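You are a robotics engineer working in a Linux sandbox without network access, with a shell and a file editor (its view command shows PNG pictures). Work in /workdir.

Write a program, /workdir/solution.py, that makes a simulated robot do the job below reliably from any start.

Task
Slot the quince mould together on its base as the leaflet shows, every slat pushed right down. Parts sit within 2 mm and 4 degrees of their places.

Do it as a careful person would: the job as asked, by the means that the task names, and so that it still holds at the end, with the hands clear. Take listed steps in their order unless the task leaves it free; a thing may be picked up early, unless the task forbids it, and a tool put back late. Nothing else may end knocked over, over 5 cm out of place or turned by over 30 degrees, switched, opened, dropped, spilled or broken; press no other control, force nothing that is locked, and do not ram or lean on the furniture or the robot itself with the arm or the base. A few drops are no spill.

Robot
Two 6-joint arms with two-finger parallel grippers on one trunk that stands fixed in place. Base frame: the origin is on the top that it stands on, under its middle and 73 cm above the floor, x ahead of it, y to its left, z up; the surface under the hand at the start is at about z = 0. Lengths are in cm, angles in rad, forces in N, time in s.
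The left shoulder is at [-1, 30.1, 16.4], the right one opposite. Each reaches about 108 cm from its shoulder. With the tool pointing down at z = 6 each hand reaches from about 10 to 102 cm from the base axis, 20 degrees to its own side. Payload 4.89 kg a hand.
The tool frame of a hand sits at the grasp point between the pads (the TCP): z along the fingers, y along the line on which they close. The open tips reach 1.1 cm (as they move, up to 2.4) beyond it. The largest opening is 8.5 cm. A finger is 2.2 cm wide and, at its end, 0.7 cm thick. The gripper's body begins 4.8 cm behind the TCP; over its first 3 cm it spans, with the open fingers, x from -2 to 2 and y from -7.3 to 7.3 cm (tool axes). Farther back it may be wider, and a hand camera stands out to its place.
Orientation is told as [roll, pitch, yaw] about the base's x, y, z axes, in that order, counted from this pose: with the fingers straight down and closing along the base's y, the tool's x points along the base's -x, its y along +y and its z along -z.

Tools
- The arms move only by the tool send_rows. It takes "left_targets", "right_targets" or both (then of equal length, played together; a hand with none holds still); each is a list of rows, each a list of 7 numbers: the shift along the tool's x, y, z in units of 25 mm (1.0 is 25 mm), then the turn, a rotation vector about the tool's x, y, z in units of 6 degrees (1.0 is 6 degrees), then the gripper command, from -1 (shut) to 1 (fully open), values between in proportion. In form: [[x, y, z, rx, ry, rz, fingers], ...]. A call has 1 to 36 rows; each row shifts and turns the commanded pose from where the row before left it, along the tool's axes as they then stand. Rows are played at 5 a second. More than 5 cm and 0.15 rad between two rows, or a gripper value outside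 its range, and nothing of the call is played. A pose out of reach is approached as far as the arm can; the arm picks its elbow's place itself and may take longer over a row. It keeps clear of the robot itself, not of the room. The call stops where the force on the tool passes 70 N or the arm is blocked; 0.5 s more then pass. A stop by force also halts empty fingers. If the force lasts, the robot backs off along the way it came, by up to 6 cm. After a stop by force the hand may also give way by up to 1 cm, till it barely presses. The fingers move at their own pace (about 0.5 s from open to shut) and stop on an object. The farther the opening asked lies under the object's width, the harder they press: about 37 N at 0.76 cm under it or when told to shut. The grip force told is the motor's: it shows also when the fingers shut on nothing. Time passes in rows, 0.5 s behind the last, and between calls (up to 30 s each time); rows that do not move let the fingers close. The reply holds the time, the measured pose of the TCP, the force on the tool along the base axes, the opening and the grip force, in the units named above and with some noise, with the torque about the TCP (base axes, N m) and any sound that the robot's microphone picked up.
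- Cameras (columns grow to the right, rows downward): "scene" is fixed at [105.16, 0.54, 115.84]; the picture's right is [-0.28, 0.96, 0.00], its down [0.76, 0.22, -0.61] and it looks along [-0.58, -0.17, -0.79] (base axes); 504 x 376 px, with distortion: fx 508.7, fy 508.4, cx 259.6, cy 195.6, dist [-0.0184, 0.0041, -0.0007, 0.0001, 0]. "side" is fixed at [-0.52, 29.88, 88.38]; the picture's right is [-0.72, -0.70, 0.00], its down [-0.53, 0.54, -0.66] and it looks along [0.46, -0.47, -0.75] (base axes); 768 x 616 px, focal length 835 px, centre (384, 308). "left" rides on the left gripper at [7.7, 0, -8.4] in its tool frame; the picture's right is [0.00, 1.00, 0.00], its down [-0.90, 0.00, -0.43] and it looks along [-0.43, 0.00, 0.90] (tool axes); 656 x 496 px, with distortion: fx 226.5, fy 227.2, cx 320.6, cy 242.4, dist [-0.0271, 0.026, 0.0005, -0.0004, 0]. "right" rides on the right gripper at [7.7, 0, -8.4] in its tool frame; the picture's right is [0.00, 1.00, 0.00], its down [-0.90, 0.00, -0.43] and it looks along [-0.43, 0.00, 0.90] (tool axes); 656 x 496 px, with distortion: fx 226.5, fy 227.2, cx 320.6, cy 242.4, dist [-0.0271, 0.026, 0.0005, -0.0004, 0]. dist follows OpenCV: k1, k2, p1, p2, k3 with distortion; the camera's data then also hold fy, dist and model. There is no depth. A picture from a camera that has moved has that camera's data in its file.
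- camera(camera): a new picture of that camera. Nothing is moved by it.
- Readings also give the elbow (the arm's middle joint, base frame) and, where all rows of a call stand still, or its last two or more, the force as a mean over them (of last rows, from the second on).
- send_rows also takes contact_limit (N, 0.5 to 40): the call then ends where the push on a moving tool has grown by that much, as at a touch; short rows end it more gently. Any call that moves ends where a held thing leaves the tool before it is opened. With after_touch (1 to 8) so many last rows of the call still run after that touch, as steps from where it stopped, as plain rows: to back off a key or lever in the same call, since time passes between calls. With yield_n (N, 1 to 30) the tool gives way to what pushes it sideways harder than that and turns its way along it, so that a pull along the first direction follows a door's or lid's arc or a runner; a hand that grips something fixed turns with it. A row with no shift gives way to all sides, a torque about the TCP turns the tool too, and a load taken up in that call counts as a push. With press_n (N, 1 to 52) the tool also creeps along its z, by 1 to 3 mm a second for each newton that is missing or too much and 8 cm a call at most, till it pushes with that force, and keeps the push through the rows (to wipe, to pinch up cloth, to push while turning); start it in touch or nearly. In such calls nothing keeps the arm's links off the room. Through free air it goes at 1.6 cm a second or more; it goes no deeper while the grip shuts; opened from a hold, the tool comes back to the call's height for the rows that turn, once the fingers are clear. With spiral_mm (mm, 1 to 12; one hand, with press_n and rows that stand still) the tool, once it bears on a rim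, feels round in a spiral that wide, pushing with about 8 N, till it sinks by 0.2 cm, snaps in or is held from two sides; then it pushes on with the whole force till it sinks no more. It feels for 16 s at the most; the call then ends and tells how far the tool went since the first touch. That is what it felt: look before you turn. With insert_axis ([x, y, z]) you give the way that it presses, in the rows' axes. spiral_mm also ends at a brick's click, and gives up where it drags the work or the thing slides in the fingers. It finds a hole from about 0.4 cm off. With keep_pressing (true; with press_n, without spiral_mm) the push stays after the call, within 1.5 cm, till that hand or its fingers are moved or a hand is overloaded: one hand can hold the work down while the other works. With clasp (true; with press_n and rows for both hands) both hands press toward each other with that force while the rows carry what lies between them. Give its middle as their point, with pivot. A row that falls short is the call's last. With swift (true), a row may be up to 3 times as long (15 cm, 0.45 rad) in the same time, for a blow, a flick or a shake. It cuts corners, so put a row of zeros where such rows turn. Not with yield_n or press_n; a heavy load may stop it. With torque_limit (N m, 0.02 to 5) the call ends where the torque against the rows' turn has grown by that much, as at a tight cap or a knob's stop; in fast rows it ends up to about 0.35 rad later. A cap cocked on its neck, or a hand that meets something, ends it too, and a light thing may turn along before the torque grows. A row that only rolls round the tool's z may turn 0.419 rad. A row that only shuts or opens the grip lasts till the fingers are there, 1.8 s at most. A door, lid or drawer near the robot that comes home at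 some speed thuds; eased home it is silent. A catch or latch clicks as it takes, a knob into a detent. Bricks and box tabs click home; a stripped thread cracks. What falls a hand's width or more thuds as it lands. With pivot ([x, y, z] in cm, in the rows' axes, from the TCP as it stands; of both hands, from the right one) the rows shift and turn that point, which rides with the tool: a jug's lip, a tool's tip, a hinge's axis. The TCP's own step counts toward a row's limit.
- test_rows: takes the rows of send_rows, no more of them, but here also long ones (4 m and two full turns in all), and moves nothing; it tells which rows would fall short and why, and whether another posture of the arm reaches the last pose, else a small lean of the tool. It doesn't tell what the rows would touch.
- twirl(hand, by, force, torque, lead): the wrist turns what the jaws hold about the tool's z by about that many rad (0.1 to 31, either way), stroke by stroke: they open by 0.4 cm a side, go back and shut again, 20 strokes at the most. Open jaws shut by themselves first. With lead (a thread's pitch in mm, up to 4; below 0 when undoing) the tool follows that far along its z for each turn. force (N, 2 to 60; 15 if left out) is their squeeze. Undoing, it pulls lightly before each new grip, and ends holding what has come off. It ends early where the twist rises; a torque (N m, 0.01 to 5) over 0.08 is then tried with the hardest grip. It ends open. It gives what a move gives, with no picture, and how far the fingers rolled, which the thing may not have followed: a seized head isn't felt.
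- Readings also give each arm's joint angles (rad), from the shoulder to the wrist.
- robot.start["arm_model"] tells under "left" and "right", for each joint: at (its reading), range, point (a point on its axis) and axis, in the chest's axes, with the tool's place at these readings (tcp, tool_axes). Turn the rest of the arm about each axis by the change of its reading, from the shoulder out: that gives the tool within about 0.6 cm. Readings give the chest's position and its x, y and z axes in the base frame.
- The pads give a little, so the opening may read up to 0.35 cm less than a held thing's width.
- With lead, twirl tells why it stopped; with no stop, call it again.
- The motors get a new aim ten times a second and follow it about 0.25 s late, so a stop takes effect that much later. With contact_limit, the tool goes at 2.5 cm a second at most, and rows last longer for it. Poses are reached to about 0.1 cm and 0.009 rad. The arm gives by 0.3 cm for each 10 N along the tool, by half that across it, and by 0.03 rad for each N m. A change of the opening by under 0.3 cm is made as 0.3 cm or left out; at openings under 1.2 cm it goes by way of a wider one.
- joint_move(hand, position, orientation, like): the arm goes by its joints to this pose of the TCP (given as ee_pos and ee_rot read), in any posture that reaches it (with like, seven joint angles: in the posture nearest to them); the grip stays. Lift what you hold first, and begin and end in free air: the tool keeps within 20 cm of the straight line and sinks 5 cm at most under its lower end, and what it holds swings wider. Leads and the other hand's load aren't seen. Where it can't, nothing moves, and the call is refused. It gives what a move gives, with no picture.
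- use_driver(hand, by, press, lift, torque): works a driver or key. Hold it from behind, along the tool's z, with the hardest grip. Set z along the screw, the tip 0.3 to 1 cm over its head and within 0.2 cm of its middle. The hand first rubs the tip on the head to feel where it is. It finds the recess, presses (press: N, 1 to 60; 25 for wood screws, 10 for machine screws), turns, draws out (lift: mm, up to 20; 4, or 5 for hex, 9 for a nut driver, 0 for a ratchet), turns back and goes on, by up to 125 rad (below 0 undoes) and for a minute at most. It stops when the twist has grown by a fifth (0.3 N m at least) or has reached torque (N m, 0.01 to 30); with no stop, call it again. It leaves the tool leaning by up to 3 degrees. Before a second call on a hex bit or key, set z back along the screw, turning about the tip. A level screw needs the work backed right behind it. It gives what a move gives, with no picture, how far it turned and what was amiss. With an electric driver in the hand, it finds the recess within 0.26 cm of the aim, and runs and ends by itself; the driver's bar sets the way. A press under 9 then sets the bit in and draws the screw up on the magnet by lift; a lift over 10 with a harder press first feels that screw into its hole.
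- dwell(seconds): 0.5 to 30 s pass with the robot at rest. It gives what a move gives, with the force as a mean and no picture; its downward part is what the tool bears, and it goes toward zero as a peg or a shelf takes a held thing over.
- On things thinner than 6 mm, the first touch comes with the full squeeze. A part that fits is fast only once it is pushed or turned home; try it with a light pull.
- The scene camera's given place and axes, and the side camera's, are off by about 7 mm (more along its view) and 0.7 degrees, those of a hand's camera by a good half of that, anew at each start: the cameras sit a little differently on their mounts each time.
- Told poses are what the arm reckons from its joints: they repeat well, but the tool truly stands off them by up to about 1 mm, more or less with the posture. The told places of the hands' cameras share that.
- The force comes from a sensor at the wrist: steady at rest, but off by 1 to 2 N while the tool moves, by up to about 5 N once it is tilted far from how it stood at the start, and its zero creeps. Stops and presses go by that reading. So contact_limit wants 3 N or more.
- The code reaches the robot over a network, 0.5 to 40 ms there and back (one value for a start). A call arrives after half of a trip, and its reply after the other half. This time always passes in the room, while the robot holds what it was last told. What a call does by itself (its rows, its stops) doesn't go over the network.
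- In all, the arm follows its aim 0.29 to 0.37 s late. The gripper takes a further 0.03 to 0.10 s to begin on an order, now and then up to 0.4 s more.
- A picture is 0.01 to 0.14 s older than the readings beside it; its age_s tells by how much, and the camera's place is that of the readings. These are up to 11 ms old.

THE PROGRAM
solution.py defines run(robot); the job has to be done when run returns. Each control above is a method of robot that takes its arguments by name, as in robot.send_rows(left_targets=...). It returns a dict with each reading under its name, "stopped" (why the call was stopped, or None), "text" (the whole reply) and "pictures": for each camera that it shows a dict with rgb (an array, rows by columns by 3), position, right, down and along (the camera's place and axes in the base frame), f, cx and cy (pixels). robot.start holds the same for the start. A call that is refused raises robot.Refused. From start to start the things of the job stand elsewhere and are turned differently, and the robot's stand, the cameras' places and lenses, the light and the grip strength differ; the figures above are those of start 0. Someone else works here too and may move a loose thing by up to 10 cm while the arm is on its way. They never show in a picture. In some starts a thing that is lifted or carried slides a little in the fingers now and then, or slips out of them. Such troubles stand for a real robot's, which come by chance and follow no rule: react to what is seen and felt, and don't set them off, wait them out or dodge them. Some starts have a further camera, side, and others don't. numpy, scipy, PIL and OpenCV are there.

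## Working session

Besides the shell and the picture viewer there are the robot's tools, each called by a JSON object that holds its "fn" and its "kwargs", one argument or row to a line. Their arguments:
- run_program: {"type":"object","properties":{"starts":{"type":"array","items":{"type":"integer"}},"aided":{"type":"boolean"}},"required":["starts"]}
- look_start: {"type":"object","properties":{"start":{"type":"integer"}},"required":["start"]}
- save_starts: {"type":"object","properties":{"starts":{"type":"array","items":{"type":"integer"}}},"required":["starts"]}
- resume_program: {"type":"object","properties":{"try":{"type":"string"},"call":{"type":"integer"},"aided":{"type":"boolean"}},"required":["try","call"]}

Start 0 reads:
clock: 0.0
left_ee_pos: [47.47, 2.1, 29.91]
left_ee_rot: [-0.002, 0.0, 0.0]
left_wrist_force: [0.0, 0.0, 0.0]
left_ft_torque: [0.0, 0.0, 0.0]
left_grip_width: 8.51
left_grasp_force: 0.1
left_joint angles: [0.531, 0.164, 0.0, 1.515, 1.681, 1.571, 0.531]
left_elbow: [11.6, 37.89, 58.29]
right_ee_pos: [53.18, -52.31, 27.43]
right_ee_rot: [0.0, 0.0, -0.002]
right_wrist_force: [0.0, 0.0, 0.0]
right_ft_torque: [0.0, 0.0, 0.0]
right_grip_width: 8.51
right_grasp_force: 0.0
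right_joint angles: [-0.496, -0.051, 0.0, 1.806, 1.756, 1.571, -0.496]
right_elbow: [4.39, -40.41, 58.81]
chest position: [-0.01, 0.0, 16.4]
chest axes: [[1.0, -0.0002, 0.0], [0.0002, 1.0, 0.0], [0.0, 0.0, 1.0]]
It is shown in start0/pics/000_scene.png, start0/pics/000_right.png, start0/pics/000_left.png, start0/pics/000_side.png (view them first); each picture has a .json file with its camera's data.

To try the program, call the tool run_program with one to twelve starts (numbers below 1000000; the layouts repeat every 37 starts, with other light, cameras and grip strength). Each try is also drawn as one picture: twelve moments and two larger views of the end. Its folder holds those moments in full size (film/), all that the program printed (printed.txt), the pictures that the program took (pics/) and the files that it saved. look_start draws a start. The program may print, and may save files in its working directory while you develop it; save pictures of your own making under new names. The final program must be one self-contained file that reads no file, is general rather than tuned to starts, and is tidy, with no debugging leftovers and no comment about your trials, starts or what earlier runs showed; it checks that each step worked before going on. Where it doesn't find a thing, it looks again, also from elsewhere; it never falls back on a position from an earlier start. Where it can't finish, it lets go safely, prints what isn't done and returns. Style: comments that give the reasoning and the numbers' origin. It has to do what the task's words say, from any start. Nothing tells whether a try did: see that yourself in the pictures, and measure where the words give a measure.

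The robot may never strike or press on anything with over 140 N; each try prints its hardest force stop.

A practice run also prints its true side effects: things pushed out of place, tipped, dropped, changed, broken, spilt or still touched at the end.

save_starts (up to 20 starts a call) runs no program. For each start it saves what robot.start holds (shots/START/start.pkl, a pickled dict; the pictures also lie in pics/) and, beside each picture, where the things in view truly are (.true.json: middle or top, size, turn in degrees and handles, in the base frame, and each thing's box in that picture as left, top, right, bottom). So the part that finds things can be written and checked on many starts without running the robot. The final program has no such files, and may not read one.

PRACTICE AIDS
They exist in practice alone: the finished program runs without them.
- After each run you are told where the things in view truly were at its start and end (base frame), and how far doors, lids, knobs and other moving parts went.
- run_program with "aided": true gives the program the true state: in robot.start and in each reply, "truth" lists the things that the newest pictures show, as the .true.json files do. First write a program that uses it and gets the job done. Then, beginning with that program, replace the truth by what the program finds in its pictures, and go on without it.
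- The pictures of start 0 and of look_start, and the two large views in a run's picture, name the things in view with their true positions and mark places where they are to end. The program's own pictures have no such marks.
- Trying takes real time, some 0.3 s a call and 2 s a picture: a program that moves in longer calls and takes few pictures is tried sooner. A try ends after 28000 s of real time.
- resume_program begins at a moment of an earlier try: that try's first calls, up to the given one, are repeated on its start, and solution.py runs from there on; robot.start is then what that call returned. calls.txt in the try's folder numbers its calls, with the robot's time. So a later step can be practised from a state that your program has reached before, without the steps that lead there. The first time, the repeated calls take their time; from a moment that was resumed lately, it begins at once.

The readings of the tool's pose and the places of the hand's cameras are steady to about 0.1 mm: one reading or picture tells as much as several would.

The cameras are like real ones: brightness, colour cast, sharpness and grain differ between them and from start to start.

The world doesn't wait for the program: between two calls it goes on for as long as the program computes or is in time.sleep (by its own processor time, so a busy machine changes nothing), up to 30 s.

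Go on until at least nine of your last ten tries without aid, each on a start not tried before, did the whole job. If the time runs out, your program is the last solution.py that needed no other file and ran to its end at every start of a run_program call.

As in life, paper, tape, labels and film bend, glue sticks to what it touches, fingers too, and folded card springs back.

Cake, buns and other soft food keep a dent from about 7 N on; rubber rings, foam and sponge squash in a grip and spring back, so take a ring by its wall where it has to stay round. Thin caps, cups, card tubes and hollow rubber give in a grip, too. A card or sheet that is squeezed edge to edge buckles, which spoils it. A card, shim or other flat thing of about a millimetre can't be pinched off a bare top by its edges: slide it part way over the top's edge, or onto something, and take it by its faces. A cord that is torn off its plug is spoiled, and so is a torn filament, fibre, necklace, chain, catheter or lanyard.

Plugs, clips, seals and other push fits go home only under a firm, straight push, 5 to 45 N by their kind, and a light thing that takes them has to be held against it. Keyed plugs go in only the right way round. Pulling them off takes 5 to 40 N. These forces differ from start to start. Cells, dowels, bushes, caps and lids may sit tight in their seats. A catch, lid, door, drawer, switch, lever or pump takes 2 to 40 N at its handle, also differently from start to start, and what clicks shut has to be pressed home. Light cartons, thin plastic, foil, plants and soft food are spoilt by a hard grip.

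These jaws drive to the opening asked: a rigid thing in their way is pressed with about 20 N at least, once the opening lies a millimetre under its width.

```bash
cd /workdir; ls -laR . | head -50; cat start0/pics/*.json; nproc; free -g; python3 -c "import cv2, scipy, numpy; print(cv2.__version__, scipy.__version__, numpy.__version__)"
```

```text
.:
total 16
drwxr-xr-x  4 agent agent 4096 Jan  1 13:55 .
drwxr-xr-x 22 root  root  4096 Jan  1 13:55 ..
drwxr-xr-x  2 agent agent 4096 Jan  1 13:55 pics
drwxr-xr-x  3 agent agent 4096 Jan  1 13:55 start0

./pics:
total 8
drwxr-xr-x 2 agent agent 4096 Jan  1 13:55 .
drwxr-xr-x 4 agent agent 4096 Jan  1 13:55 ..

./start0:
total 12
drwxr-xr-x 3 agent agent 4096 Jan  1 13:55 .
drwxr-xr-x 4 agent agent 4096 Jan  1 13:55 ..
drwxr-xr-x 2 agent agent 4096 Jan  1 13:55 pics

./start0/pics:
total 1972
drwxr-xr-x 2 agent agent   4096 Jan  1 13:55 .
drwxr-xr-x 3 agent agent   4096 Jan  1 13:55 ..
-rw-r--r-- 1 agent agent    270 Jan  1  1970 000_left.json
-rw-r--r-- 1 agent agent 467875 Jan  1  1970 000_left.png
-rw-r--r-- 1 agent agent    271 Jan  1  1970 000_right.json
-rw-r--r-- 1 agent agent 460434 Jan  1  1970 000_right.png
-rw-r--r-- 1 agent agent    274 Jan  1  1970 000_scene.json
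-rw-r--r-- 1 agent agent 308659 Jan  1  1970 000_scene.png
-rw-r--r-- 1 agent agent    196 Jan  1  1970 000_side.json
-rw-r--r-- 1 agent agent 746572 Jan  1  1970 000_side.png
{"position": [39.81, 2.12, 38.37], "right": [0.0006, 1.0, -0.0024], "down": [0.9024, 0.0004, 0.4308], "along": [0.4308, -0.0024, -0.9024], "f": 226.5, "cx": 320.6, "cy": 242.4, "fy": 227.2, "dist": [-0.0271, 0.026, 0.0005, -0.0004, 0], "model": "radial", "age_s": 0.048}{"position": [45.4, -52.34, 35.97], "right": [0.0014, 1.0, -0.001], "down": [0.9024, -0.0008, 0.4308], "along": [0.4308, -0.0015, -0.9024], "f": 226.5, "cx": 320.6, "cy": 242.4, "fy": 227.2, "dist": [-0.0271, 0.026, 0.0005, -0.0004, 0], "model": "radial", "age_s": 0.044}{"position": [105.16, 0.54, 115.84], "right": [-0.278, 0.9606, 0.0], "down": [0.7631, 0.2208, -0.6075], "along": [-0.5835, -0.1688, -0.7944], "f": 508.7, "cx": 259.6, "cy": 195.6, "fy": 508.4, "dist": [-0.0184, 0.0041, -0.0007, 0.0001, 0], "model": "radial", "age_s": 0.123}{"position": [-0.52, 29.88, 88.38], "right": [-0.7165, -0.6976, 0.0], "down": [-0.5254, 0.5396, -0.6579], "along": [0.4589, -0.4714, -0.7531], "f": 835.1, "cx": 384.0, "cy": 308.0, "age_s": 0.112}2
               total        used        free      shared  buff/cache   available
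Mem:               3           0           3           0           0           3
Swap:              0           0           0
4.12.0 1.16.1 2.3.5
```

View /workdir/start0/pics/000_scene.png

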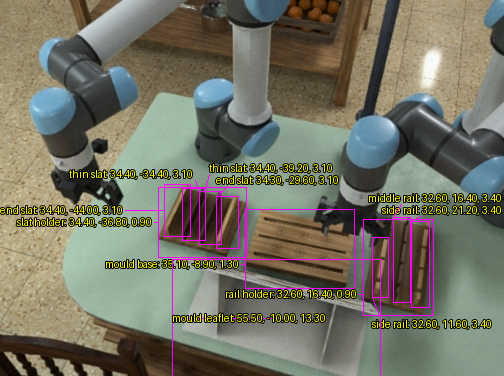

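View /workdir/start0/pics/000_side.png

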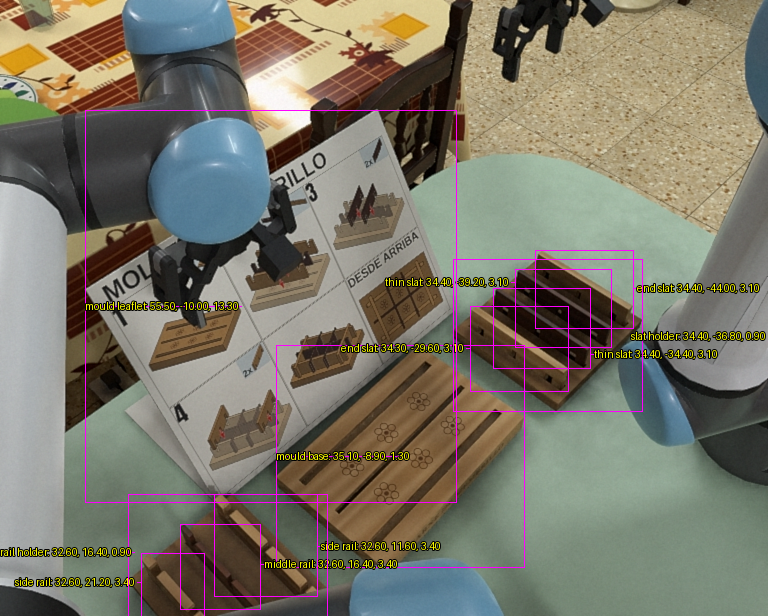

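View /workdir/start0/pics/000_left.png

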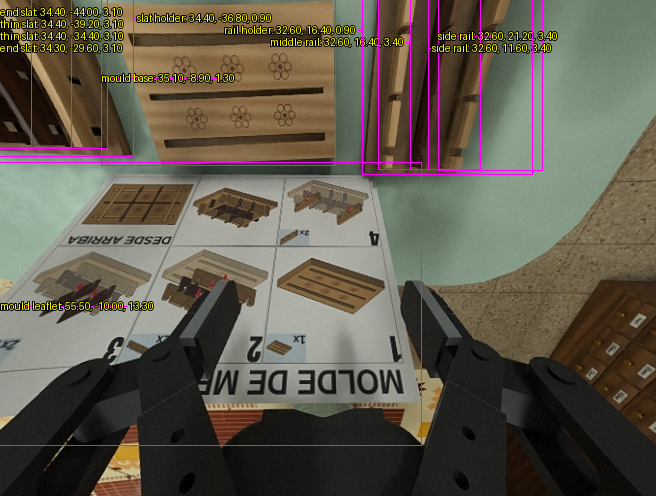

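View /workdir/start0/pics/000_right.png

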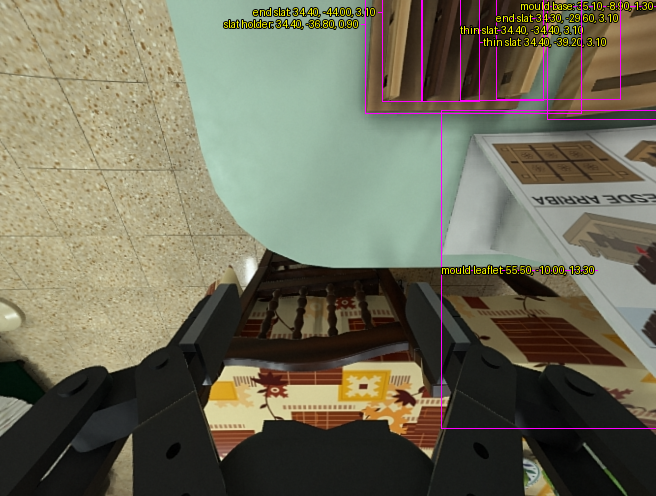

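{"fn": "save_starts", "kwargs": {
  "starts": [0,1,2,3,4,5,6,7,8,9,10,11,12,13,14,15,16,17,18,19]
}}

```text
shots/0: start.pkl, pics/000_scene.true.json, pics/000_right.true.json, pics/000_left.true.json, pics/000_side.true.json
shots/1: start.pkl, pics/000_scene.true.json, pics/000_right.true.json, pics/000_left.true.json, pics/000_side.true.json
shots/2: start.pkl, pics/000_scene.true.json, pics/000_right.true.json, pics/000_left.true.json, pics/000_side.true.json
shots/3: start.pkl, pics/000_scene.true.json, pics/000_right.true.json, pics/000_left.true.json, pics/000_side.true.json
shots/4: start.pkl, pics/000_scene.true.json, pics/000_right.true.json, pics/000_left.true.json, pics/000_side.true.json
shots/5: start.pkl, pics/000_scene.true.json, pics/000_right.true.json, pics/000_left.true.json, pics/000_side.true.json
shots/6: start.pkl, pics/000_scene.true.json, pics/000_right.true.json, pics/000_left.true.json, pics/000_side.true.json
shots/7: start.pkl, pics/000_scene.true.json, pics/000_right.true.json, pics/000_left.true.json, pics/000_side.true.json
shots/8: start.pkl, pics/000_scene.true.json, pics/000_right.true.json, pics/000_left.true.json, pics/000_side.true.json
shots/9: start.pkl, pics/000_scene.true.json, pics/000_right.true.json, pics/000_left.true.json, pics/000_side.true.json
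shots/10: start.pkl, pics/000_scene.true.json, pics/000_right.true.json, pics/000_left.true.json, pics/000_side.true.json
shots/11: start.pkl, pics/000_scene.true.json, pics/000_right.true.json, pics/000_left.true.json, pics/000_side.true.json
shots/12: start.pkl, pics/000_scene.true.json, pics/000_right.true.json, pics/000_left.true.json, pics/000_side.true.json
shots/13: start.pkl, pics/000_scene.true.json, pics/000_right.true.json, pics/000_left.true.json, pics/000_side.true.json
shots/14: start.pkl, pics/000_scene.true.json, pics/000_right.true.json, pics/000_left.true.json, pics/000_side.true.json
shots/15: start.pkl, pics/000_scene.true.json, pics/000_right.true.json, pics/000_left.true.json, pics/000_side.true.json
shots/16: start.pkl, pics/000_scene.true.json, pics/000_right.true.json, pics/000_left.true.json, pics/000_side.true.json
shots/17: start.pkl, pics/000_scene.true.json, pics/000_right.true.json, pics/000_left.true.json, pics/000_side.true.json
shots/18: start.pkl, pics/000_scene.true.json, pics/000_right.true.json, pics/000_left.true.json, pics/000_side.true.json
shots/19: start.pkl, pics/000_scene.true.json, pics/000_right.true.json, pics/000_left.true.json, pics/000_side.true.json
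```

{"fn": "look_start", "kwargs": {
  "start": 1
}}

```text
clock: 0.0
left_ee_pos: [64.18, 8.62, 26.53]
left_ee_rot: [0.0, 0.0, 0.0]
left_wrist_force: [0.0, 0.0, 0.0]
left_ft_torque: [0.0, 0.0, 0.0]
left_grip_width: 8.5
left_grasp_force: 0.0
left_joint angles: [0.319, 0.407, 0.0, 1.285, 1.691, 1.571, 0.321]
left_elbow: [21.71, 36.12, 55.41]
right_ee_pos: [49.97, -57.68, 26.67]
right_ee_rot: [-0.002, 0.005, -0.002]
right_wrist_force: [0.0, 0.0, 0.0]
right_ft_torque: [0.0, 0.0, 0.0]
right_grip_width: 8.5
right_grasp_force: 0.1
right_joint angles: [-0.632, -0.084, 0.0, 1.857, 1.77, 1.576, -0.63]
right_elbow: [3.5, -39.3, 58.81]
chest position: [0.01, -0.01, 16.41]
chest axes: [[1.0, 0.0, 0.0], [0.0, 1.0, 0.0], [0.0, 0.0, 1.0]]
pictures: runs/002_start1/pics/000_scene.png, runs/002_start1/pics/000_right.png, runs/002_start1/pics/000_left.png, runs/002_start1/pics/000_side.png
```

```bash
cd /workdir; ls shots/0 shots/0/pics; cat shots/0/pics/000_scene.true.json; echo; python3 -c "
import pickle
d=pickle.load(open('shots/0/start.pkl','rb'))
for k,v in d.items():
    if k=='pictures':
        for c,p in v.items(): print(c,{a:(b if a!='rgb' else b.shape) for a,b in p.items()})
    else: print(k,':',v)
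"
```

```text
shots/0:
pics
start.pkl

shots/0/pics:
000_left.json
000_left.png
000_left.true.json
000_right.json
000_right.png
000_right.true.json
000_scene.json
000_scene.png
000_scene.true.json
000_side.json
000_side.png
000_side.true.json
{"time_s": 0.0, "things": [{"name": "mould base", "centre": [35.1, -8.9, 1.3], "size": [26.0, 17.0, 2.6], "yaw": -87.0, "tilt": 0, "foot_top_z": [0.0, 2.6], "box": [245, 209, 354, 288]}, {"name": "side rail", "centre": [32.6, 21.2, 3.4], "size": [23.0, 1.0, 5.2], "yaw": 0.0, "tilt": 0, "foot_top_z": [0.8, 6.0], "box": [411, 221, 429, 307]}, {"name": "middle rail", "centre": [32.6, 16.4, 3.4], "size": [23.0, 0.6, 5.2], "yaw": 0.0, "tilt": 0, "foot_top_z": [0.8, 6.0], "box": [393, 217, 410, 302]}, {"name": "side rail", "centre": [32.6, 11.6, 3.4], "size": [23.0, 1.0, 5.2], "yaw": 0.0, "tilt": 0, "foot_top_z": [0.8, 6.0], "box": [372, 237, 388, 297]}, {"name": "end slat", "centre": [34.3, -29.6, 3.1], "size": [15.0, 1.0, 4.5], "yaw": 0.0, "tilt": 0, "foot_top_z": [0.8, 5.3], "box": [216, 196, 238, 248]}, {"name": "thin slat", "centre": [34.4, -34.4, 3.1], "size": [15.0, 0.6, 4.5], "yaw": 0.0, "tilt": 0, "foot_top_z": [0.8, 5.3], "box": [199, 191, 221, 244]}, {"name": "thin slat", "centre": [34.4, -39.2, 3.1], "size": [15.0, 0.6, 4.5], "yaw": 0.0, "tilt": 0, "foot_top_z": [0.8, 5.3], "box": [182, 188, 205, 240]}, {"name": "end slat", "centre": [34.4, -44.0, 3.1], "size": [15.0, 1.0, 4.5], "yaw": 0.0, "tilt": 0, "foot_top_z": [0.8, 5.3], "box": [164, 184, 190, 236]}, {"name": "mould leaflet", "centre": [55.5, -10.0, 13.3], "size": [42.0, 19.3, 26.5], "yaw": -90.0, "tilt": 0, "foot_top_z": [0.0, 26.5], "box": [172, 259, 380, 380]}, {"name": "rail holder", "centre": [32.6, 16.4, 0.9], "size": [14.4, 25.4, 1.8], "yaw": -90.0, "tilt": 0, "foot_top_z":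 [0.0, 1.8], "box": [363, 219, 433, 315]}, {"name": "slat holder", "centre": [34.4, -36.8, 0.9], "size": [19.2, 17.4, 1.8], "yaw": -90.0, "tilt": 0, "foot_top_z": [0.0, 1.8], "box": [158, 187, 246, 257]}]}
stopped : None
text : clock: 0.0
left_ee_pos: [47.47, 2.1, 29.91]
left_ee_rot: [-0.002, 0.0, 0.0]
left_wrist_force: [0.0, 0.0, 0.0]
left_ft_torque: [0.0, 0.0, 0.0]
left_grip_width: 8.51
left_grasp_force: 0.1
left_joint angles: [0.531, 0.164, 0.0, 1.515, 1.681, 1.571, 0.531]
left_elbow: [11.6, 37.89, 58.29]
right_ee_pos: [53.18, -52.31, 27.43]
right_ee_rot: [0.0, 0.0, -0.002]
right_wrist_force: [0.0, 0.0, 0.0]
right_ft_torque: [0.0, 0.0, 0.0]
right_grip_width: 8.51
right_grasp_force: 0.0
right_joint angles: [-0.496, -0.051, 0.0, 1.806, 1.756, 1.571, -0.496]
right_elbow: [4.39, -40.41, 58.81]
chest position: [-0.01, 0.0, 16.4]
chest axes: [[1.0, -0.0002, 0.0], [0.0002, 1.0, 0.0], [0.0, 0.0, 1.0]]
clock : 0.0
left_ee_pos : [47.47, 2.1, 29.91]
left_ee_rot : [-0.002, 0.0, 0.0]
left_wrist_force : [0.0, 0.0, 0.0]
left_ft_torque : [0.0, 0.0, 0.0]
left_grip_width : 8.51
left_grasp_force : 0.1
left_joint angles : [0.531, 0.164, 0.0, 1.515, 1.681, 1.571, 0.531]
left_elbow : [11.6, 37.89, 58.29]
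right_ee_pos : [53.18, -52.31, 27.43]
right_ee_rot : [0.0, 0.0, -0.002]
right_wrist_force : [0.0, 0.0, 0.0]
right_ft_torque : [0.0, 0.0, 0.0]
right_grip_width : 8.51
right_grasp_force : 0.0
right_joint angles : [-0.496, -0.051, 0.0, 1.806, 1.756, 1.571, -0.496]
right_elbow : [4.39, -40.41, 58.81]
chest position : [-0.01, 0.0, 16.4]
chest axes : [[1.0, -0.0002, 0.0], [0.0002, 1.0, 0.0], [0.0, 0.0, 1.0]]
scene {'position': array([105.16,   0.54, 115.84]), 'right': array([-0.278 ,  0.9606,  0.    ]), 'down': array([ 0.7631,  0.2208, -0.6075]), 'along': array([-0.5835, -0.1688, -0.7944]), 'f': 508.7, 'cx': 259.6, 'cy': 195.6, 'fy': 508.4, 'dist': array([-0.0184,  0.0041, -0.0007,  0.0001,  0.    ]), 'model': 'radial', 'age_s': 0.123, 'rgb': (376, 504, 3)}
right {'position': array([ 45.4 , -52.34,  35.97]), 'right': array([ 0.0014,  1.    , -0.001 ]), 'down': array([ 9.024e-01, -8.000e-04,  4.308e-01]), 'along': array([ 0.4308, -0.0015, -0.9024]), 'f': 226.5, 'cx': 320.6, 'cy': 242.4, 'fy': 227.2, 'dist': array([-0.0271,  0.026 ,  0.0005, -0.0004,  0.    ]), 'model': 'radial', 'age_s': 0.044, 'rgb': (496, 656, 3)}
left {'position': array([39.81,  2.12, 38.37]), 'right': array([ 6.0e-04,  1.0e+00, -2.4e-03]), 'down': array([9.024e-01, 4.000e-04, 4.308e-01]), 'along': array([ 0.4308, -0.0024, -0.9024]), 'f': 226.5, 'cx': 320.6, 'cy': 242.4, 'fy': 227.2, 'dist': array([-0.0271,  0.026 ,  0.0005, -0.0004,  0.    ]), 'model': 'radial', 'age_s': 0.048, 'rgb': (496, 656, 3)}
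side {'position': array([-0.52, 29.88, 88.38]), 'right': array([-0.7165, -0.6976,  0.    ]), 'down': array([-0.5254,  0.5396, -0.6579]), 'along': array([ 0.4589, -0.4714, -0.7531]), 'f': 835.1, 'cx': 384.0, 'cy': 308.0, 'age_s': 0.112, 'rgb': (616, 768, 3)}
arm_model : {'left': {'at': [0.53093, 0.16424, 0.0, 1.5146, 1.67988, 1.57027, 0.5311], 'range': [[-2.96706, 2.96706], [-1.65806, 1.95477], [0.0, 0.0], [0.03491, 2.86234], [-1.15192, 4.76475], [-2.96706, 2.96706], [-3.05433, 3.05433]], 'point': [[6.0, 42.0, 0.0], [-0.99, 30.1, 0.0], [-0.99, 30.1, 0.0], [11.64, 37.88, 41.93], [45.24, 18.15, 37.71], [38.81, 7.19, 37.71], [47.44, 2.12, 27.72]], 'axis': [[0.0, 0.0, -1.0], [0.5063, 0.8623, 0.0], [0.0, 0.0, 0.0], [0.5063, 0.8623, 0.0], [-0.5063, -0.8623, 0.0], [0.8623, -0.5063, 0.0012], [-0.0008, 0.001, 1.0]], 'slides': [False, False, False, False, False, False, False], 'tcp': [47.46, 2.11, 13.52], 'tool_axes': [[-1.0, -0.0002, -0.0008], [-0.0002, 1.0, -0.001], [0.0008, -0.001, -1.0]]}, 'right': {'at': [-0.49602, -0.05027, 0.0, 1.80572, 1.75598, 1.57027, -0.49532], 'range': [[-2.96706, 2.96706], [-1.65806, 1.95477], [0.0, 0.0], [0.03491, 2.86234], [-1.15192, 4.76475], [-2.96706, 2.96706], [-3.05433, 3.05433]], 'point': [[6.0, -42.0, 0.0], [12.57, -29.86, 0.0], [12.57, -29.86, 0.0], [4.46, -40.37, 42.45], [38.35, -58.71, 35.25], [44.39, -47.54, 35.25], [53.19, -52.29, 25.25]], 'axis': [[0.0, 0.0, 1.0], [0.4759, 0.8795, 0.0], [0.0, 0.0, 0.0], [0.4759, 0.8795, 0.0], [-0.4759, -0.8795, 0.0], [-0.8795, 0.4759, -0.0004], [0.0006, 0.0003, -1.0]], 'slides': [False, False, False, False, False, False, False], 'tcp': [53.2, -52.29, 11.05], 'tool_axes': [[-1.0, 0.0007, -0.0006], [0.0007, 1.0, 0.0003], [0.0006, 0.0003, -1.0]]}}
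```

View /workdir/runs/002_start1/pics/000_side.png

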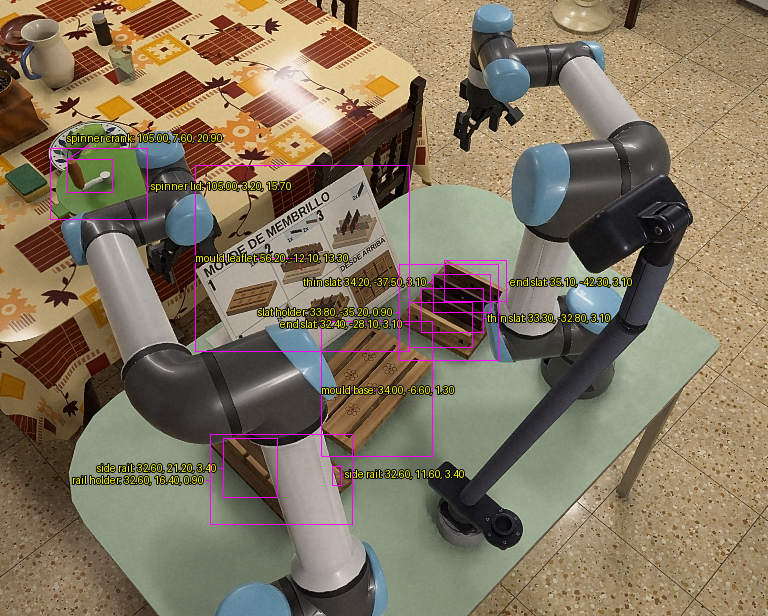

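View /workdir/runs/002_start1/pics/000_scene.png

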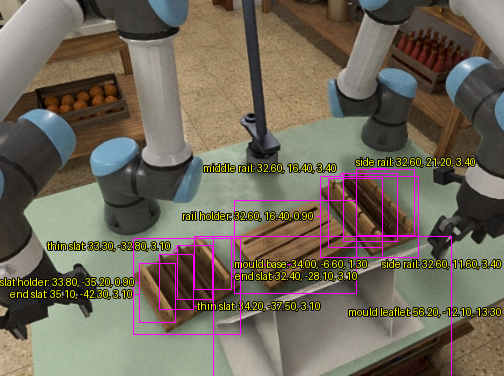

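{"fn": "save_starts", "kwargs": {
  "starts": [20,21,22,23,24,25,26,27,28,29,30,31,32,33,34,35,36]
}}

```text
shots/20: start.pkl, pics/000_scene.true.json, pics/000_right.true.json, pics/000_left.true.json, pics/000_side.true.json
shots/21: start.pkl, pics/000_scene.true.json, pics/000_right.true.json, pics/000_left.true.json, pics/000_side.true.json
shots/22: start.pkl, pics/000_scene.true.json, pics/000_right.true.json, pics/000_left.true.json, pics/000_side.true.json
shots/23: start.pkl, pics/000_scene.true.json, pics/000_right.true.json, pics/000_left.true.json, pics/000_side.true.json
shots/24: start.pkl, pics/000_scene.true.json, pics/000_right.true.json, pics/000_left.true.json, pics/000_side.true.json
shots/25: start.pkl, pics/000_scene.true.json, pics/000_right.true.json, pics/000_left.true.json, pics/000_side.true.json
shots/26: start.pkl, pics/000_scene.true.json, pics/000_right.true.json, pics/000_left.true.json, pics/000_side.true.json
shots/27: start.pkl, pics/000_scene.true.json, pics/000_right.true.json, pics/000_left.true.json, pics/000_side.true.json
shots/28: start.pkl, pics/000_scene.true.json, pics/000_right.true.json, pics/000_left.true.json, pics/000_side.true.json
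shots/29: start.pkl, pics/000_scene.true.json, pics/000_right.true.json, pics/000_left.true.json, pics/000_side.true.json
shots/30: start.pkl, pics/000_scene.true.json, pics/000_right.true.json, pics/000_left.true.json, pics/000_side.true.json
shots/31: start.pkl, pics/000_scene.true.json, pics/000_right.true.json, pics/000_left.true.json, pics/000_side.true.json
shots/32: start.pkl, pics/000_scene.true.json, pics/000_right.true.json, pics/000_left.true.json, pics/000_side.true.json
shots/33: start.pkl, pics/000_scene.true.json, pics/000_right.true.json, pics/000_left.true.json, pics/000_side.true.json
shots/34: start.pkl, pics/000_scene.true.json, pics/000_right.true.json, pics/000_left.true.json, pics/000_side.true.json
shots/35: start.pkl, pics/000_scene.true.json, pics/000_right.true.json, pics/000_left.true.json, pics/000_side.true.json
shots/36: start.pkl, pics/000_scene.true.json, pics/000_right.true.json, pics/000_left.true.json, pics/000_side.true.json
```

```bash
cd /workdir; mkdir -p tmp; cat > tmp/tab.py <<'E'
import json,glob,pickle
for s in range(37):
    th={}
    for f in glob.glob(f'shots/{s}/pics/*.true.json'):
        for t in json.load(open(f))['things']:
            th[(t['name'],tuple(t['centre']))]=t
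    d=pickle.load(open(f'shots/{s}/start.pkl','rb'))
    o=f'{s:2d} '
    for n in ['mould base','rail holder','slat holder','mould leaflet']:
        for k,t in th.items():
            if k[0]==n: o+=f"{n[:7]} {t['centre'][0]:5.1f} {t['centre'][1]:5.1f} {t['centre'][2]:4.1f} {t['yaw']:6.1f} | "
    o+=' '.join(d['pictures'].keys())+f" L{d['left_ee_pos']} R{d['right_ee_pos']}"
    print(o)
    if s<37:
        print('     ',sorted([(k[0],k[1],t['yaw'],t['size']) for k,t in th.items() if k[0].endswith('rail') or k[0].endswith('slat')],key=lambda a:a[1][1]) if s<3 else [k[0][0:2]+str(t['size']) for k,t in sorted(th.items(),key=lambda a:a[0][1][1]) if k[0].endswith('rail') or k[0].endswith('slat') or k[0].endswith('base')], set(k[0] for k in th if not any(w in k[0] for w in ['rail','slat','mould'])))
E
python3 tmp/tab.py
python3 -c "
from PIL import Image
im=Image.open('shots/0/pics/000_side.png').crop((80,100,660,616)); im.resize((im.width*2,im.height*2),Image.LANCZOS).save('tmp/a.png')
im=Image.open('shots/0/pics/000_left.png').crop((0,0,560,420)).rotate(180); im.resize((im.width*2,im.height*2),Image.LANCZOS).save('tmp/b.png')"
```

```text
 0 mould b  35.1  -8.9  1.3  -87.0 | rail ho  32.6  16.4  0.9  -90.0 | slat ho  34.4 -36.8  0.9  -90.0 | mould l  55.5 -10.0 13.3  -90.0 | scene right left side L[47.47, 2.1, 29.91] R[53.18, -52.31, 27.43]
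      [('end slat', (34.4, -44.0, 3.1), 0.0, [15.0, 1.0, 4.5]), ('thin slat', (34.4, -39.2, 3.1), 0.0, [15.0, 0.6, 4.5]), ('thin slat', (34.4, -34.4, 3.1), 0.0, [15.0, 0.6, 4.5]), ('end slat', (34.3, -29.6, 3.1), 0.0, [15.0, 1.0, 4.5]), ('side rail', (32.6, 11.6, 3.4), 0.0, [23.0, 1.0, 5.2]), ('middle rail', (32.6, 16.4, 3.4), 0.0, [23.0, 0.6, 5.2]), ('side rail', (32.6, 21.2, 3.4), 0.0, [23.0, 1.0, 5.2])] set()
 1 mould b  34.0  -6.6  1.3  -82.0 | rail ho  32.6  16.4  0.9  -90.0 | slat ho  33.8 -35.2  0.9  -79.0 | mould l  56.2 -12.1 13.3  -91.0 | scene right left side L[64.18, 8.62, 26.53] R[49.97, -57.68, 26.67]
      [('end slat', (35.1, -42.3, 3.1), 11.0, [15.0, 1.0, 4.5]), ('thin slat', (34.2, -37.5, 3.1), 11.0, [15.0, 0.6, 4.5]), ('thin slat', (33.3, -32.8, 3.1), 11.0, [15.0, 0.6, 4.5]), ('end slat', (32.4, -28.1, 3.1), 11.0, [15.0, 1.0, 4.5]), ('side rail', (32.6, 11.6, 3.4), 0.0, [23.0, 1.0, 5.2]), ('middle rail', (32.6, 16.4, 3.4), 0.0, [23.0, 0.6, 5.2]), ('side rail', (32.6, 21.2, 3.4), 0.0, [23.0, 1.0, 5.2])] {'spinner crank', 'spinner lid'}
 2 mould b  34.3  -6.3  1.3  -89.0 | rail ho  32.6  16.4  0.9  -90.0 | slat ho  32.2 -34.8  0.9 -100.0 | mould l  55.7  -9.3 13.3  -90.0 | scene right left side L[64.31, 7.12, 25.77] R[49.22, -37.86, 27.96]
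      [('end slat', (31.0, -41.9, 3.1), -10.0, [15.0, 1.0, 4.5]), ('thin slat', (31.8, -37.2, 3.1), -10.0, [15.0, 0.6, 4.5]), ('thin slat', (32.6, -32.4, 3.1), -10.0, [15.0, 0.6, 4.5]), ('end slat', (33.4, -27.7, 3.1), -10.0, [15.0, 1.0, 4.5]), ('side rail', (32.6, 11.6, 3.4), 0.0, [23.0, 1.0, 5.2]), ('middle rail', (32.6, 16.4, 3.4), 0.0, [23.0, 0.6, 5.2]), ('side rail', (32.6, 21.2, 3.4), 0.0, [23.0, 1.0, 5.2])] {'spinner crank', 'spinner lid', 'spinner basket', 'salad spinner'}
 3 mould b  33.7  -8.5  1.3   69.0 | rail ho  37.2  16.6  0.9  -89.0 | slat ho  37.5 -35.7  0.9  -87.0 | mould l  61.3  -8.5 13.3  -89.0 | scene right left side L[56.08, -0.28, 34.5] R[39.82, -45.82, 32.73]
      ['en[15.0, 1.0, 4.5]', 'th[15.0, 0.6, 4.5]', 'th[15.0, 0.6, 4.5]', 'en[15.0, 1.0, 4.5]', 'mo[26.0, 17.0, 2.6]', 'si[23.0, 1.0, 5.2]', 'mi[23.0, 0.6, 5.2]', 'si[23.0, 1.0, 5.2]'] set()
 4 mould b  28.5  -5.3  1.3  -17.0 | rail ho  32.6  16.4  0.9  -90.0 | slat ho  35.1 -36.2  0.9  -87.0 | mould l  55.9 -12.0 13.3  -89.0 | scene right left side L[55.8, 5.14, 31.32] R[58.73, -49.74, 29.21]
      ['en[15.0, 1.0, 4.5]', 'th[15.0, 0.6, 4.5]', 'th[15.0, 0.6, 4.5]', 'en[15.0, 1.0, 4.5]', 'mo[26.0, 17.0, 2.6]', 'si[23.0, 1.0, 5.2]', 'mi[23.0, 0.6, 5.2]', 'si[23.0, 1.0, 5.2]'] set()
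 5 mould b  34.2 -10.3  1.3 -104.0 | rail ho  37.6  16.4  0.9  -90.0 | slat ho  38.4 -37.4  0.9  -92.0 | mould l  60.5 -10.0 13.3  -90.0 | scene right left side L[47.53, 0.16, 28.32] R[56.79, -47.55, 31.75]
      ['en[15.0, 1.0, 4.5]', 'th[15.0, 0.6, 4.5]', 'th[15.0, 0.6, 4.5]', 'en[15.0, 1.0, 4.5]', 'mo[26.0, 17.0, 2.6]', 'si[23.0, 1.0, 5.2]', 'mi[23.0, 0.6, 5.2]', 'si[23.0, 1.0, 5.2]'] set()
 6 mould b  27.8  -9.1  1.3 -124.0 | rail ho  32.6  16.4  0.9  -90.0 | slat ho  32.6 -36.3  0.9  -91.0 | mould l  55.5 -20.7 13.3  -89.0 | scene right left side L[55.88, -5.17, 31.96] R[44.0, -45.73, 33.49]
      ['en[15.0, 1.0, 4.5]', 'th[15.0, 0.6, 4.5]', 'th[15.0, 0.6, 4.5]', 'en[15.0, 1.0, 4.5]', 'mo[26.0, 17.0, 2.6]', 'si[23.0, 1.0, 5.2]', 'mi[23.0, 0.6, 5.2]', 'si[23.0, 1.0, 5.2]'] set()
 7 mould b  33.4  -7.2  1.3  -98.0 | rail ho  32.6  16.4  0.9  -90.0 | slat ho  35.0 -36.7  0.9  -86.0 | mould l  56.3  -8.7 13.3  -91.0 | scene right left side L[55.72, 6.36, 30.81] R[47.34, -50.34, 32.4]
      ['en[15.0, 1.0, 4.5]', 'th[15.0, 0.6, 4.5]', 'th[15.0, 0.6, 4.5]', 'en[15.0, 1.0, 4.5]', 'mo[26.0, 17.0, 2.6]', 'si[23.0, 1.0, 5.2]', 'mi[23.0, 0.6, 5.2]', 'si[23.0, 1.0, 5.2]'] set()
 8 mould b  24.2  -9.1  1.3 -127.0 | rail ho  27.3  16.3  0.9  -89.0 | slat ho  27.4 -36.3  0.9  -92.0 | mould l  51.4  -9.9 13.3  -91.0 | scene right left side L[38.41, -5.7, 29.99] R[30.86, -77.56, 28.03]
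      ['en[15.0, 1.0, 4.5]', 'th[15.0, 0.6, 4.5]', 'th[15.0, 0.6, 4.5]', 'en[15.0, 1.0, 4.5]', 'mo[26.0, 17.0, 2.6]', 'si[23.0, 1.0, 5.2]', 'mi[23.0, 0.6, 5.2]', 'si[23.0, 1.0, 5.2]'] set()
 9 mould b  37.0  -7.6  1.3 -107.0 | rail ho  37.6  16.4  0.9  -90.0 | slat ho  38.8 -37.1  0.9  -90.0 | mould l  61.4 -10.0 13.3  -91.0 | scene right left side L[63.36, 2.19, 25.82] R[58.07, -50.51, 33.77]
      ['en[15.0, 1.0, 4.5]', 'th[15.0, 0.6, 4.5]', 'th[15.0, 0.6, 4.5]', 'en[15.0, 1.0, 4.5]', 'mo[26.0, 17.0, 2.6]', 'si[23.0, 1.0, 5.2]', 'mi[23.0, 0.6, 5.2]', 'si[23.0, 1.0, 5.2]'] set()
10 mould b  22.9 -11.6  1.3  -91.0 | rail ho  22.6  16.4  0.9  -90.0 | mould l  46.1 -13.7 13.3  -91.0 | scene right left side L[47.48, -1.24, 26.68] R[65.33, -28.21, 26.66]
      ['en[15.0, 1.0, 4.5]', 'th[15.0, 0.6, 4.5]', 'th[15.0, 0.6, 4.5]', 'en[15.0, 1.0, 4.5]', 'mo[26.0, 17.0, 2.6]', 'si[23.0, 1.0, 5.2]', 'mi[23.0, 0.6, 5.2]', 'si[23.0, 1.0, 5.2]'] {'spinner lid'}
11 mould b  31.3  -8.4  1.3  103.0 | rail ho  32.6  16.4  0.9  -90.0 | slat ho  30.4 -36.6  0.9 -105.0 | mould l  55.8 -15.4 13.3  -90.0 | scene right left side L[56.06, -1.48, 32.02] R[52.56, -51.53, 33.44]
      ['en[15.0, 1.0, 4.5]', 'th[15.0, 0.6, 4.5]', 'th[15.0, 0.6, 4.5]', 'en[15.0, 1.0, 4.5]', 'mo[26.0, 17.0, 2.6]', 'si[23.0, 1.0, 5.2]', 'mi[23.0, 0.6, 5.2]', 'si[23.0, 1.0, 5.2]'] set()
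12 mould b  34.9  -8.6  1.3   53.0 | rail ho  37.6  16.4  0.9  -90.0 | slat ho  38.3 -35.8  0.9  -92.0 | mould l  60.5 -10.0 13.3  -90.0 | scene right left side L[55.85, 5.16, 35.36] R[45.05, -45.36, 24.48]
      ['en[15.0, 1.0, 4.5]', 'th[15.0, 0.6, 4.5]', 'th[15.0, 0.6, 4.5]', 'en[15.0, 1.0, 4.5]', 'mo[26.0, 17.0, 2.6]', 'si[23.0, 1.0, 5.2]', 'mi[23.0, 0.6, 5.2]', 'si[23.0, 1.0, 5.2]'] set()
13 mould b  32.8  -7.8  1.3  -88.0 | rail ho  32.6  16.4  0.9  -90.0 | slat ho  33.0 -36.8  0.9  -97.0 | mould l  55.5 -10.0 13.3  -90.0 | scene right left side L[47.47, -0.28, 26.46] R[55.57, -54.31, 33.37]
      ['en[15.0, 1.0, 4.5]', 'th[15.0, 0.6, 4.5]', 'th[15.0, 0.6, 4.5]', 'en[15.0, 1.0, 4.5]', 'mo[26.0, 17.0, 2.6]', 'si[23.0, 1.0, 5.2]', 'mi[23.0, 0.6, 5.2]', 'si[23.0, 1.0, 5.2]'] set()
14 mould b  33.2  -6.5  1.3  -87.0 | rail ho  32.6  16.4  0.9  -90.0 | slat ho  30.8 -37.4  0.9 -108.0 | mould l  56.3 -11.3 13.3  -91.0 | scene right left side L[47.25, 3.53, 29.54] R[49.5, -43.35, 26.92]
      ['en[15.0, 1.0, 4.5]', 'th[15.0, 0.6, 4.5]', 'th[15.0, 0.6, 4.5]', 'en[15.0, 1.0, 4.5]', 'mo[26.0, 17.0, 2.6]', 'si[23.0, 1.0, 5.2]', 'mi[23.0, 0.6, 5.2]', 'si[23.0, 1.0, 5.2]'] set()
15 mould b  30.1 -10.7  1.3  -63.0 | rail ho  32.6  16.4  0.9  -90.0 | slat ho  34.0 -37.0  0.9  -90.0 | mould l  55.5 -10.0 13.3  -90.0 | scene right left side L[47.46, -0.06, 26.17] R[54.45, -56.55, 26.18]
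      ['en[15.0, 1.0, 4.5]', 'th[15.0, 0.6, 4.5]', 'th[15.0, 0.6, 4.5]', 'en[15.0, 1.0, 4.5]', 'mo[26.0, 17.0, 2.6]', 'si[23.0, 1.0, 5.2]', 'mi[23.0, 0.6, 5.2]', 'si[23.0, 1.0, 5.2]'] set()
16 mould b  27.3 -10.9  1.3  -81.0 | rail ho  27.6  16.4  0.9  -90.0 | slat ho  30.2 -37.3  0.9  -88.0 | mould l  50.9 -11.9 13.3  -91.0 | scene right left side L[46.79, -7.4, 25.84] R[56.25, -56.96, 31.59]
      ['en[15.0, 1.0, 4.5]', 'th[15.0, 0.6, 4.5]', 'th[15.0, 0.6, 4.5]', 'en[15.0, 1.0, 4.5]', 'mo[26.0, 17.0, 2.6]', 'si[23.0, 1.0, 5.2]', 'mi[23.0, 0.6, 5.2]', 'si[23.0, 1.0, 5.2]'] set()
17 mould b  28.7 -10.4  1.3 -147.0 | rail ho  32.6  16.4  0.9  -90.0 | slat ho  33.9 -36.0  0.9  -90.0 | mould l  56.0 -11.8 13.3  -90.0 | scene right left side L[47.45, -1.49, 25.31] R[50.8, -53.88, 34.33]
      ['en[15.0, 1.0, 4.5]', 'th[15.0, 0.6, 4.5]', 'th[15.0, 0.6, 4.5]', 'en[15.0, 1.0, 4.5]', 'mo[26.0, 17.0, 2.6]', 'si[23.0, 1.0, 5.2]', 'mi[23.0, 0.6, 5.2]', 'si[23.0, 1.0, 5.2]'] set()
18 mould b  27.8 -12.0  1.3  -95.0 | rail ho  27.6  16.4  0.9  -90.0 | slat ho  29.0 -37.0  0.9  -90.0 | mould l  50.5 -10.0 13.3  -90.0 | scene right left side L[38.44, -5.42, 28.67] R[31.09, -78.18, 28.77]
      ['en[15.0, 1.0, 4.5]', 'th[15.0, 0.6, 4.5]', 'th[15.0, 0.6, 4.5]', 'en[15.0, 1.0, 4.5]', 'mo[26.0, 17.0, 2.6]', 'si[23.0, 1.0, 5.2]', 'mi[23.0, 0.6, 5.2]', 'si[23.0, 1.0, 5.2]'] set()
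19 mould b  33.9  -9.1  1.3  -95.0 | rail ho  37.6  16.4  0.9  -90.0 | slat ho  38.5 -35.6  0.9 -102.0 | mould l  61.2 -19.5 13.3  -91.0 | scene right left side L[38.85, -0.62, 35.45] R[56.24, -57.74, 25.41]
      ['en[15.0, 1.0, 4.5]', 'th[15.0, 0.6, 4.5]', 'th[15.0, 0.6, 4.5]', 'en[15.0, 1.0, 4.5]', 'mo[26.0, 17.0, 2.6]', 'si[23.0, 1.0, 5.2]', 'mi[23.0, 0.6, 5.2]', 'si[23.0, 1.0, 5.2]'] set()
20 mould b  32.7  -9.7  1.3  -76.0 | rail ho  31.4  16.2  0.9  -82.0 | slat ho  32.9 -37.2  0.9  -90.0 | mould l  56.3  -5.3 13.3  -89.0 | scene right left side L[47.47, 0.53, 28.07] R[46.32, -51.58, 26.22]
      ['en[15.0, 1.0, 4.5]', 'th[15.0, 0.6, 4.5]', 'th[15.0, 0.6, 4.5]', 'en[15.0, 1.0, 4.5]', 'mo[26.0, 17.0, 2.6]', 'si[23.0, 1.0, 5.2]', 'mi[23.0, 0.6, 5.2]', 'si[23.0, 1.0, 5.2]'] set()
21 mould b  33.3  -7.3  1.3  -99.0 | rail ho  32.6  16.4  0.9  -90.0 | mould l  55.5 -10.0 13.3  -90.0 | scene right left side L[55.93, 4.47, 31.83] R[61.43, -51.11, 33.67]
      ['en[15.0, 1.0, 4.5]', 'th[15.0, 0.6, 4.5]', 'th[15.0, 0.6, 4.5]', 'en[15.0, 1.0, 4.5]', 'mo[26.0, 17.0, 2.6]', 'si[23.0, 1.0, 5.2]', 'mi[23.0, 0.6, 5.2]', 'si[23.0, 1.0, 5.2]'] set()
22 mould b  27.9 -12.3  1.3  -91.0 | rail ho  27.6  16.4  0.9  -90.0 | slat ho  29.0 -37.0  0.9  -90.0 | mould l  50.5 -10.0 13.3  -90.0 | scene right left side L[38.47, -5.44, 29.16] R[30.54, -77.8, 32.66]
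      ['en[15.0, 1.0, 4.5]', 'th[15.0, 0.6, 4.5]', 'th[15.0, 0.6, 4.5]', 'en[15.0, 1.0, 4.5]', 'mo[26.0, 17.0, 2.6]', 'si[23.0, 1.0, 5.2]', 'mi[23.0, 0.6, 5.2]', 'si[23.0, 1.0, 5.2]'] set()
23 mould b  31.6  -8.8  1.3  -86.0 | rail ho  32.6  16.4  0.9  -90.0 | slat ho  33.6 -36.5  0.9  -85.0 | mould l  56.2 -11.8 13.3  -91.0 | scene right left side L[55.94, 4.32, 25.99] R[45.85, -40.11, 25.83]
      ['en[15.0, 1.0, 4.5]', 'th[15.0, 0.6, 4.5]', 'th[15.0, 0.6, 4.5]', 'en[15.0, 1.0, 4.5]', 'mo[26.0, 17.0, 2.6]', 'si[23.0, 1.0, 5.2]', 'mi[23.0, 0.6, 5.2]', 'si[23.0, 1.0, 5.2]'] set()
24 mould b  27.9  -8.2  1.3   38.0 | rail ho  32.6  16.4  0.9  -90.0 | slat ho  32.4 -36.7  0.9  -95.0 | mould l  55.5 -10.0 13.3  -90.0 | scene right left side L[38.79, -2.43, 34.73] R[45.17, -53.0, 28.32]
      ['en[15.0, 1.0, 4.5]', 'th[15.0, 0.6, 4.5]', 'th[15.0, 0.6, 4.5]', 'en[15.0, 1.0, 4.5]', 'mo[26.0, 17.0, 2.6]', 'si[23.0, 1.0, 5.2]', 'mi[23.0, 0.6, 5.2]', 'si[23.0, 1.0, 5.2]'] set()
25 mould b  31.1  -8.3  1.3  105.0 | rail ho  32.6  16.4  0.9  -90.0 | slat ho  32.6 -35.0  0.9  -94.0 | mould l  55.5 -10.0 13.3  -90.0 | scene right left side L[56.11, 0.45, 24.6] R[54.71, -53.71, 28.19]
      ['en[15.0, 1.0, 4.5]', 'th[15.0, 0.6, 4.5]', 'th[15.0, 0.6, 4.5]', 'en[15.0, 1.0, 4.5]', 'mo[26.0, 17.0, 2.6]', 'si[23.0, 1.0, 5.2]', 'mi[23.0, 0.6, 5.2]', 'si[23.0, 1.0, 5.2]'] set()
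26 mould b  28.8  -6.5  1.3  -13.0 | rail ho  32.6  16.4  0.9  -90.0 | slat ho  34.4 -34.5  0.9  -87.0 | mould l  55.5 -11.5 13.3  -90.0 | scene right left side L[55.9, 4.74, 33.26] R[46.8, -38.3, 26.29]
      ['en[15.0, 1.0, 4.5]', 'th[15.0, 0.6, 4.5]', 'th[15.0, 0.6, 4.5]', 'en[15.0, 1.0, 4.5]', 'mo[26.0, 17.0, 2.6]', 'si[23.0, 1.0, 5.2]', 'mi[23.0, 0.6, 5.2]', 'si[23.0, 1.0, 5.2]'] set()
27 mould b  31.7 -10.2  1.3 -102.0 | rail ho  32.6  16.4  0.9  -90.0 | slat ho  33.6 -36.2  0.9  -93.0 | mould l  56.2 -10.1 13.3  -89.0 | scene right left side L[55.92, 4.17, 33.68] R[41.2, -42.78, 29.17]
      ['en[15.0, 1.0, 4.5]', 'th[15.0, 0.6, 4.5]', 'th[15.0, 0.6, 4.5]', 'en[15.0, 1.0, 4.5]', 'mo[26.0, 17.0, 2.6]', 'si[23.0, 1.0, 5.2]', 'mi[23.0, 0.6, 5.2]', 'si[23.0, 1.0, 5.2]'] set()
28 mould b  32.4 -11.5  1.3  -82.0 | rail ho  32.6  16.4  0.9  -90.0 | slat ho  34.0 -37.0  0.9  -90.0 | mould l  56.6  -7.9 13.3  -90.0 | scene right left side L[47.44, -2.28, 25.85] R[47.56, -43.15, 33.16]
      ['en[15.0, 1.0, 4.5]', 'th[15.0, 0.6, 4.5]', 'th[15.0, 0.6, 4.5]', 'en[15.0, 1.0, 4.5]', 'mo[26.0, 17.0, 2.6]', 'si[23.0, 1.0, 5.2]', 'mi[23.0, 0.6, 5.2]', 'si[23.0, 1.0, 5.2]'] set()
29 mould b  35.5  -9.2  1.3  -90.0 | rail ho  32.6  16.4  0.9  -90.0 | slat ho  31.8 -37.1  0.9  -93.0 | mould l  55.5 -10.0 13.3  -90.0 | scene right left side L[60.84, 5.48, 29.07] R[57.01, -54.52, 29.65]
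      ['en[15.0, 1.0, 4.5]', 'th[15.0, 0.6, 4.5]', 'th[15.0, 0.6, 4.5]', 'en[15.0, 1.0, 4.5]', 'mo[26.0, 17.0, 2.6]', 'si[23.0, 1.0, 5.2]', 'mi[23.0, 0.6, 5.2]', 'si[23.0, 1.0, 5.2]'] {'spinner crank'}
30 mould b  29.4  -8.0  1.3   17.0 | rail ho  32.6  16.4  0.9  -90.0 | slat ho  32.5 -36.9  0.9 -103.0 | mould l  55.5 -10.0 13.3  -90.0 | scene right left side L[59.52, -1.58, 28.44] R[47.36, -50.68, 33.93]
      ['en[15.0, 1.0, 4.5]', 'th[15.0, 0.6, 4.5]', 'th[15.0, 0.6, 4.5]', 'en[15.0, 1.0, 4.5]', 'mo[26.0, 17.0, 2.6]', 'si[23.0, 1.0, 5.2]', 'mi[23.0, 0.6, 5.2]', 'si[23.0, 1.0, 5.2]'] set()
31 mould b  32.7  -9.7  1.3 -103.0 | rail ho  32.6  16.4  0.9  -90.0 | slat ho  32.4 -36.4  0.9  -89.0 | mould l  55.8  -8.1 13.3  -91.0 | scene right left side L[47.38, -2.59, 29.75] R[48.79, -50.54, 33.08]
      ['en[15.0, 1.0, 4.5]', 'th[15.0, 0.6, 4.5]', 'th[15.0, 0.6, 4.5]', 'en[15.0, 1.0, 4.5]', 'mo[26.0, 17.0, 2.6]', 'si[23.0, 1.0, 5.2]', 'mi[23.0, 0.6, 5.2]', 'si[23.0, 1.0, 5.2]'] set()
32 mould b  28.4 -10.9  1.3   40.0 | rail ho  32.6  16.4  0.9  -90.0 | slat ho  34.0 -37.0  0.9  -90.0 | mould l  56.3 -10.3 13.3  -90.0 | scene right left side L[47.02, -6.62, 25.99] R[53.12, -50.45, 27.87]
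      ['en[15.0, 1.0, 4.5]', 'th[15.0, 0.6, 4.5]', 'th[15.0, 0.6, 4.5]', 'en[15.0, 1.0, 4.5]', 'mo[26.0, 17.0, 2.6]', 'si[23.0, 1.0, 5.2]', 'mi[23.0, 0.6, 5.2]', 'si[23.0, 1.0, 5.2]'] set()
33 mould b  35.0  -9.1  1.3  -86.0 | rail ho  32.6  16.4  0.9  -90.0 | slat ho  33.1 -35.0  0.9  -97.0 | mould l  55.9 -10.9 13.3  -90.0 | scene right left side L[47.4, -3.13, 24.45] R[48.22, -51.35, 28.73]
      ['en[15.0, 1.0, 4.5]', 'th[15.0, 0.6, 4.5]', 'th[15.0, 0.6, 4.5]', 'en[15.0, 1.0, 4.5]', 'mo[26.0, 17.0, 2.6]', 'si[23.0, 1.0, 5.2]', 'mi[23.0, 0.6, 5.2]', 'si[23.0, 1.0, 5.2]'] set()
34 mould b  34.9 -10.8  1.3  -94.0 | rail ho  32.6  16.4  0.9  -90.0 | slat ho  31.9 -36.4  0.9  -95.0 | mould l  56.6  -5.2 13.3  -90.0 | scene right left side L[56.09, 1.03, 24.92] R[52.14, -55.75, 26.79]
      ['en[15.0, 1.0, 4.5]', 'th[15.0, 0.6, 4.5]', 'th[15.0, 0.6, 4.5]', 'en[15.0, 1.0, 4.5]', 'mo[26.0, 17.0, 2.6]', 'si[23.0, 1.0, 5.2]', 'mi[23.0, 0.6, 5.2]', 'si[23.0, 1.0, 5.2]'] set()
35 mould b  29.5 -11.4  1.3  -85.0 | rail ho  26.6  15.6  0.9  -84.0 | slat ho  29.0 -37.0  0.9  -90.0 | mould l  50.5 -10.0 13.3  -90.0 | scene right left side L[38.76, -2.92, 33.6] R[47.3, -48.79, 33.37]
      ['en[15.0, 1.0, 4.5]', 'th[15.0, 0.6, 4.5]', 'th[15.0, 0.6, 4.5]', 'en[15.0, 1.0, 4.5]', 'mo[26.0, 17.0, 2.6]', 'si[23.0, 1.0, 5.2]', 'mi[23.0, 0.6, 5.2]', 'si[23.0, 1.0, 5.2]'] set()
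36 mould b  26.6 -11.7  1.3 -154.0 | rail ho  32.0  16.3  0.9  -90.0 | slat ho  34.0 -37.0  0.9  -90.0 | mould l  55.5 -10.0 13.3  -90.0 | scene right left side L[47.47, -1.65, 26.0] R[49.79, -56.52, 29.88]
      ['en[15.0, 1.0, 4.5]', 'th[15.0, 0.6, 4.5]', 'th[15.0, 0.6, 4.5]', 'en[15.0, 1.0, 4.5]', 'mo[26.0, 17.0, 2.6]', 'si[23.0, 1.0, 5.2]', 'mi[23.0, 0.6, 5.2]', 'si[23.0, 1.0, 5.2]'] set()
```

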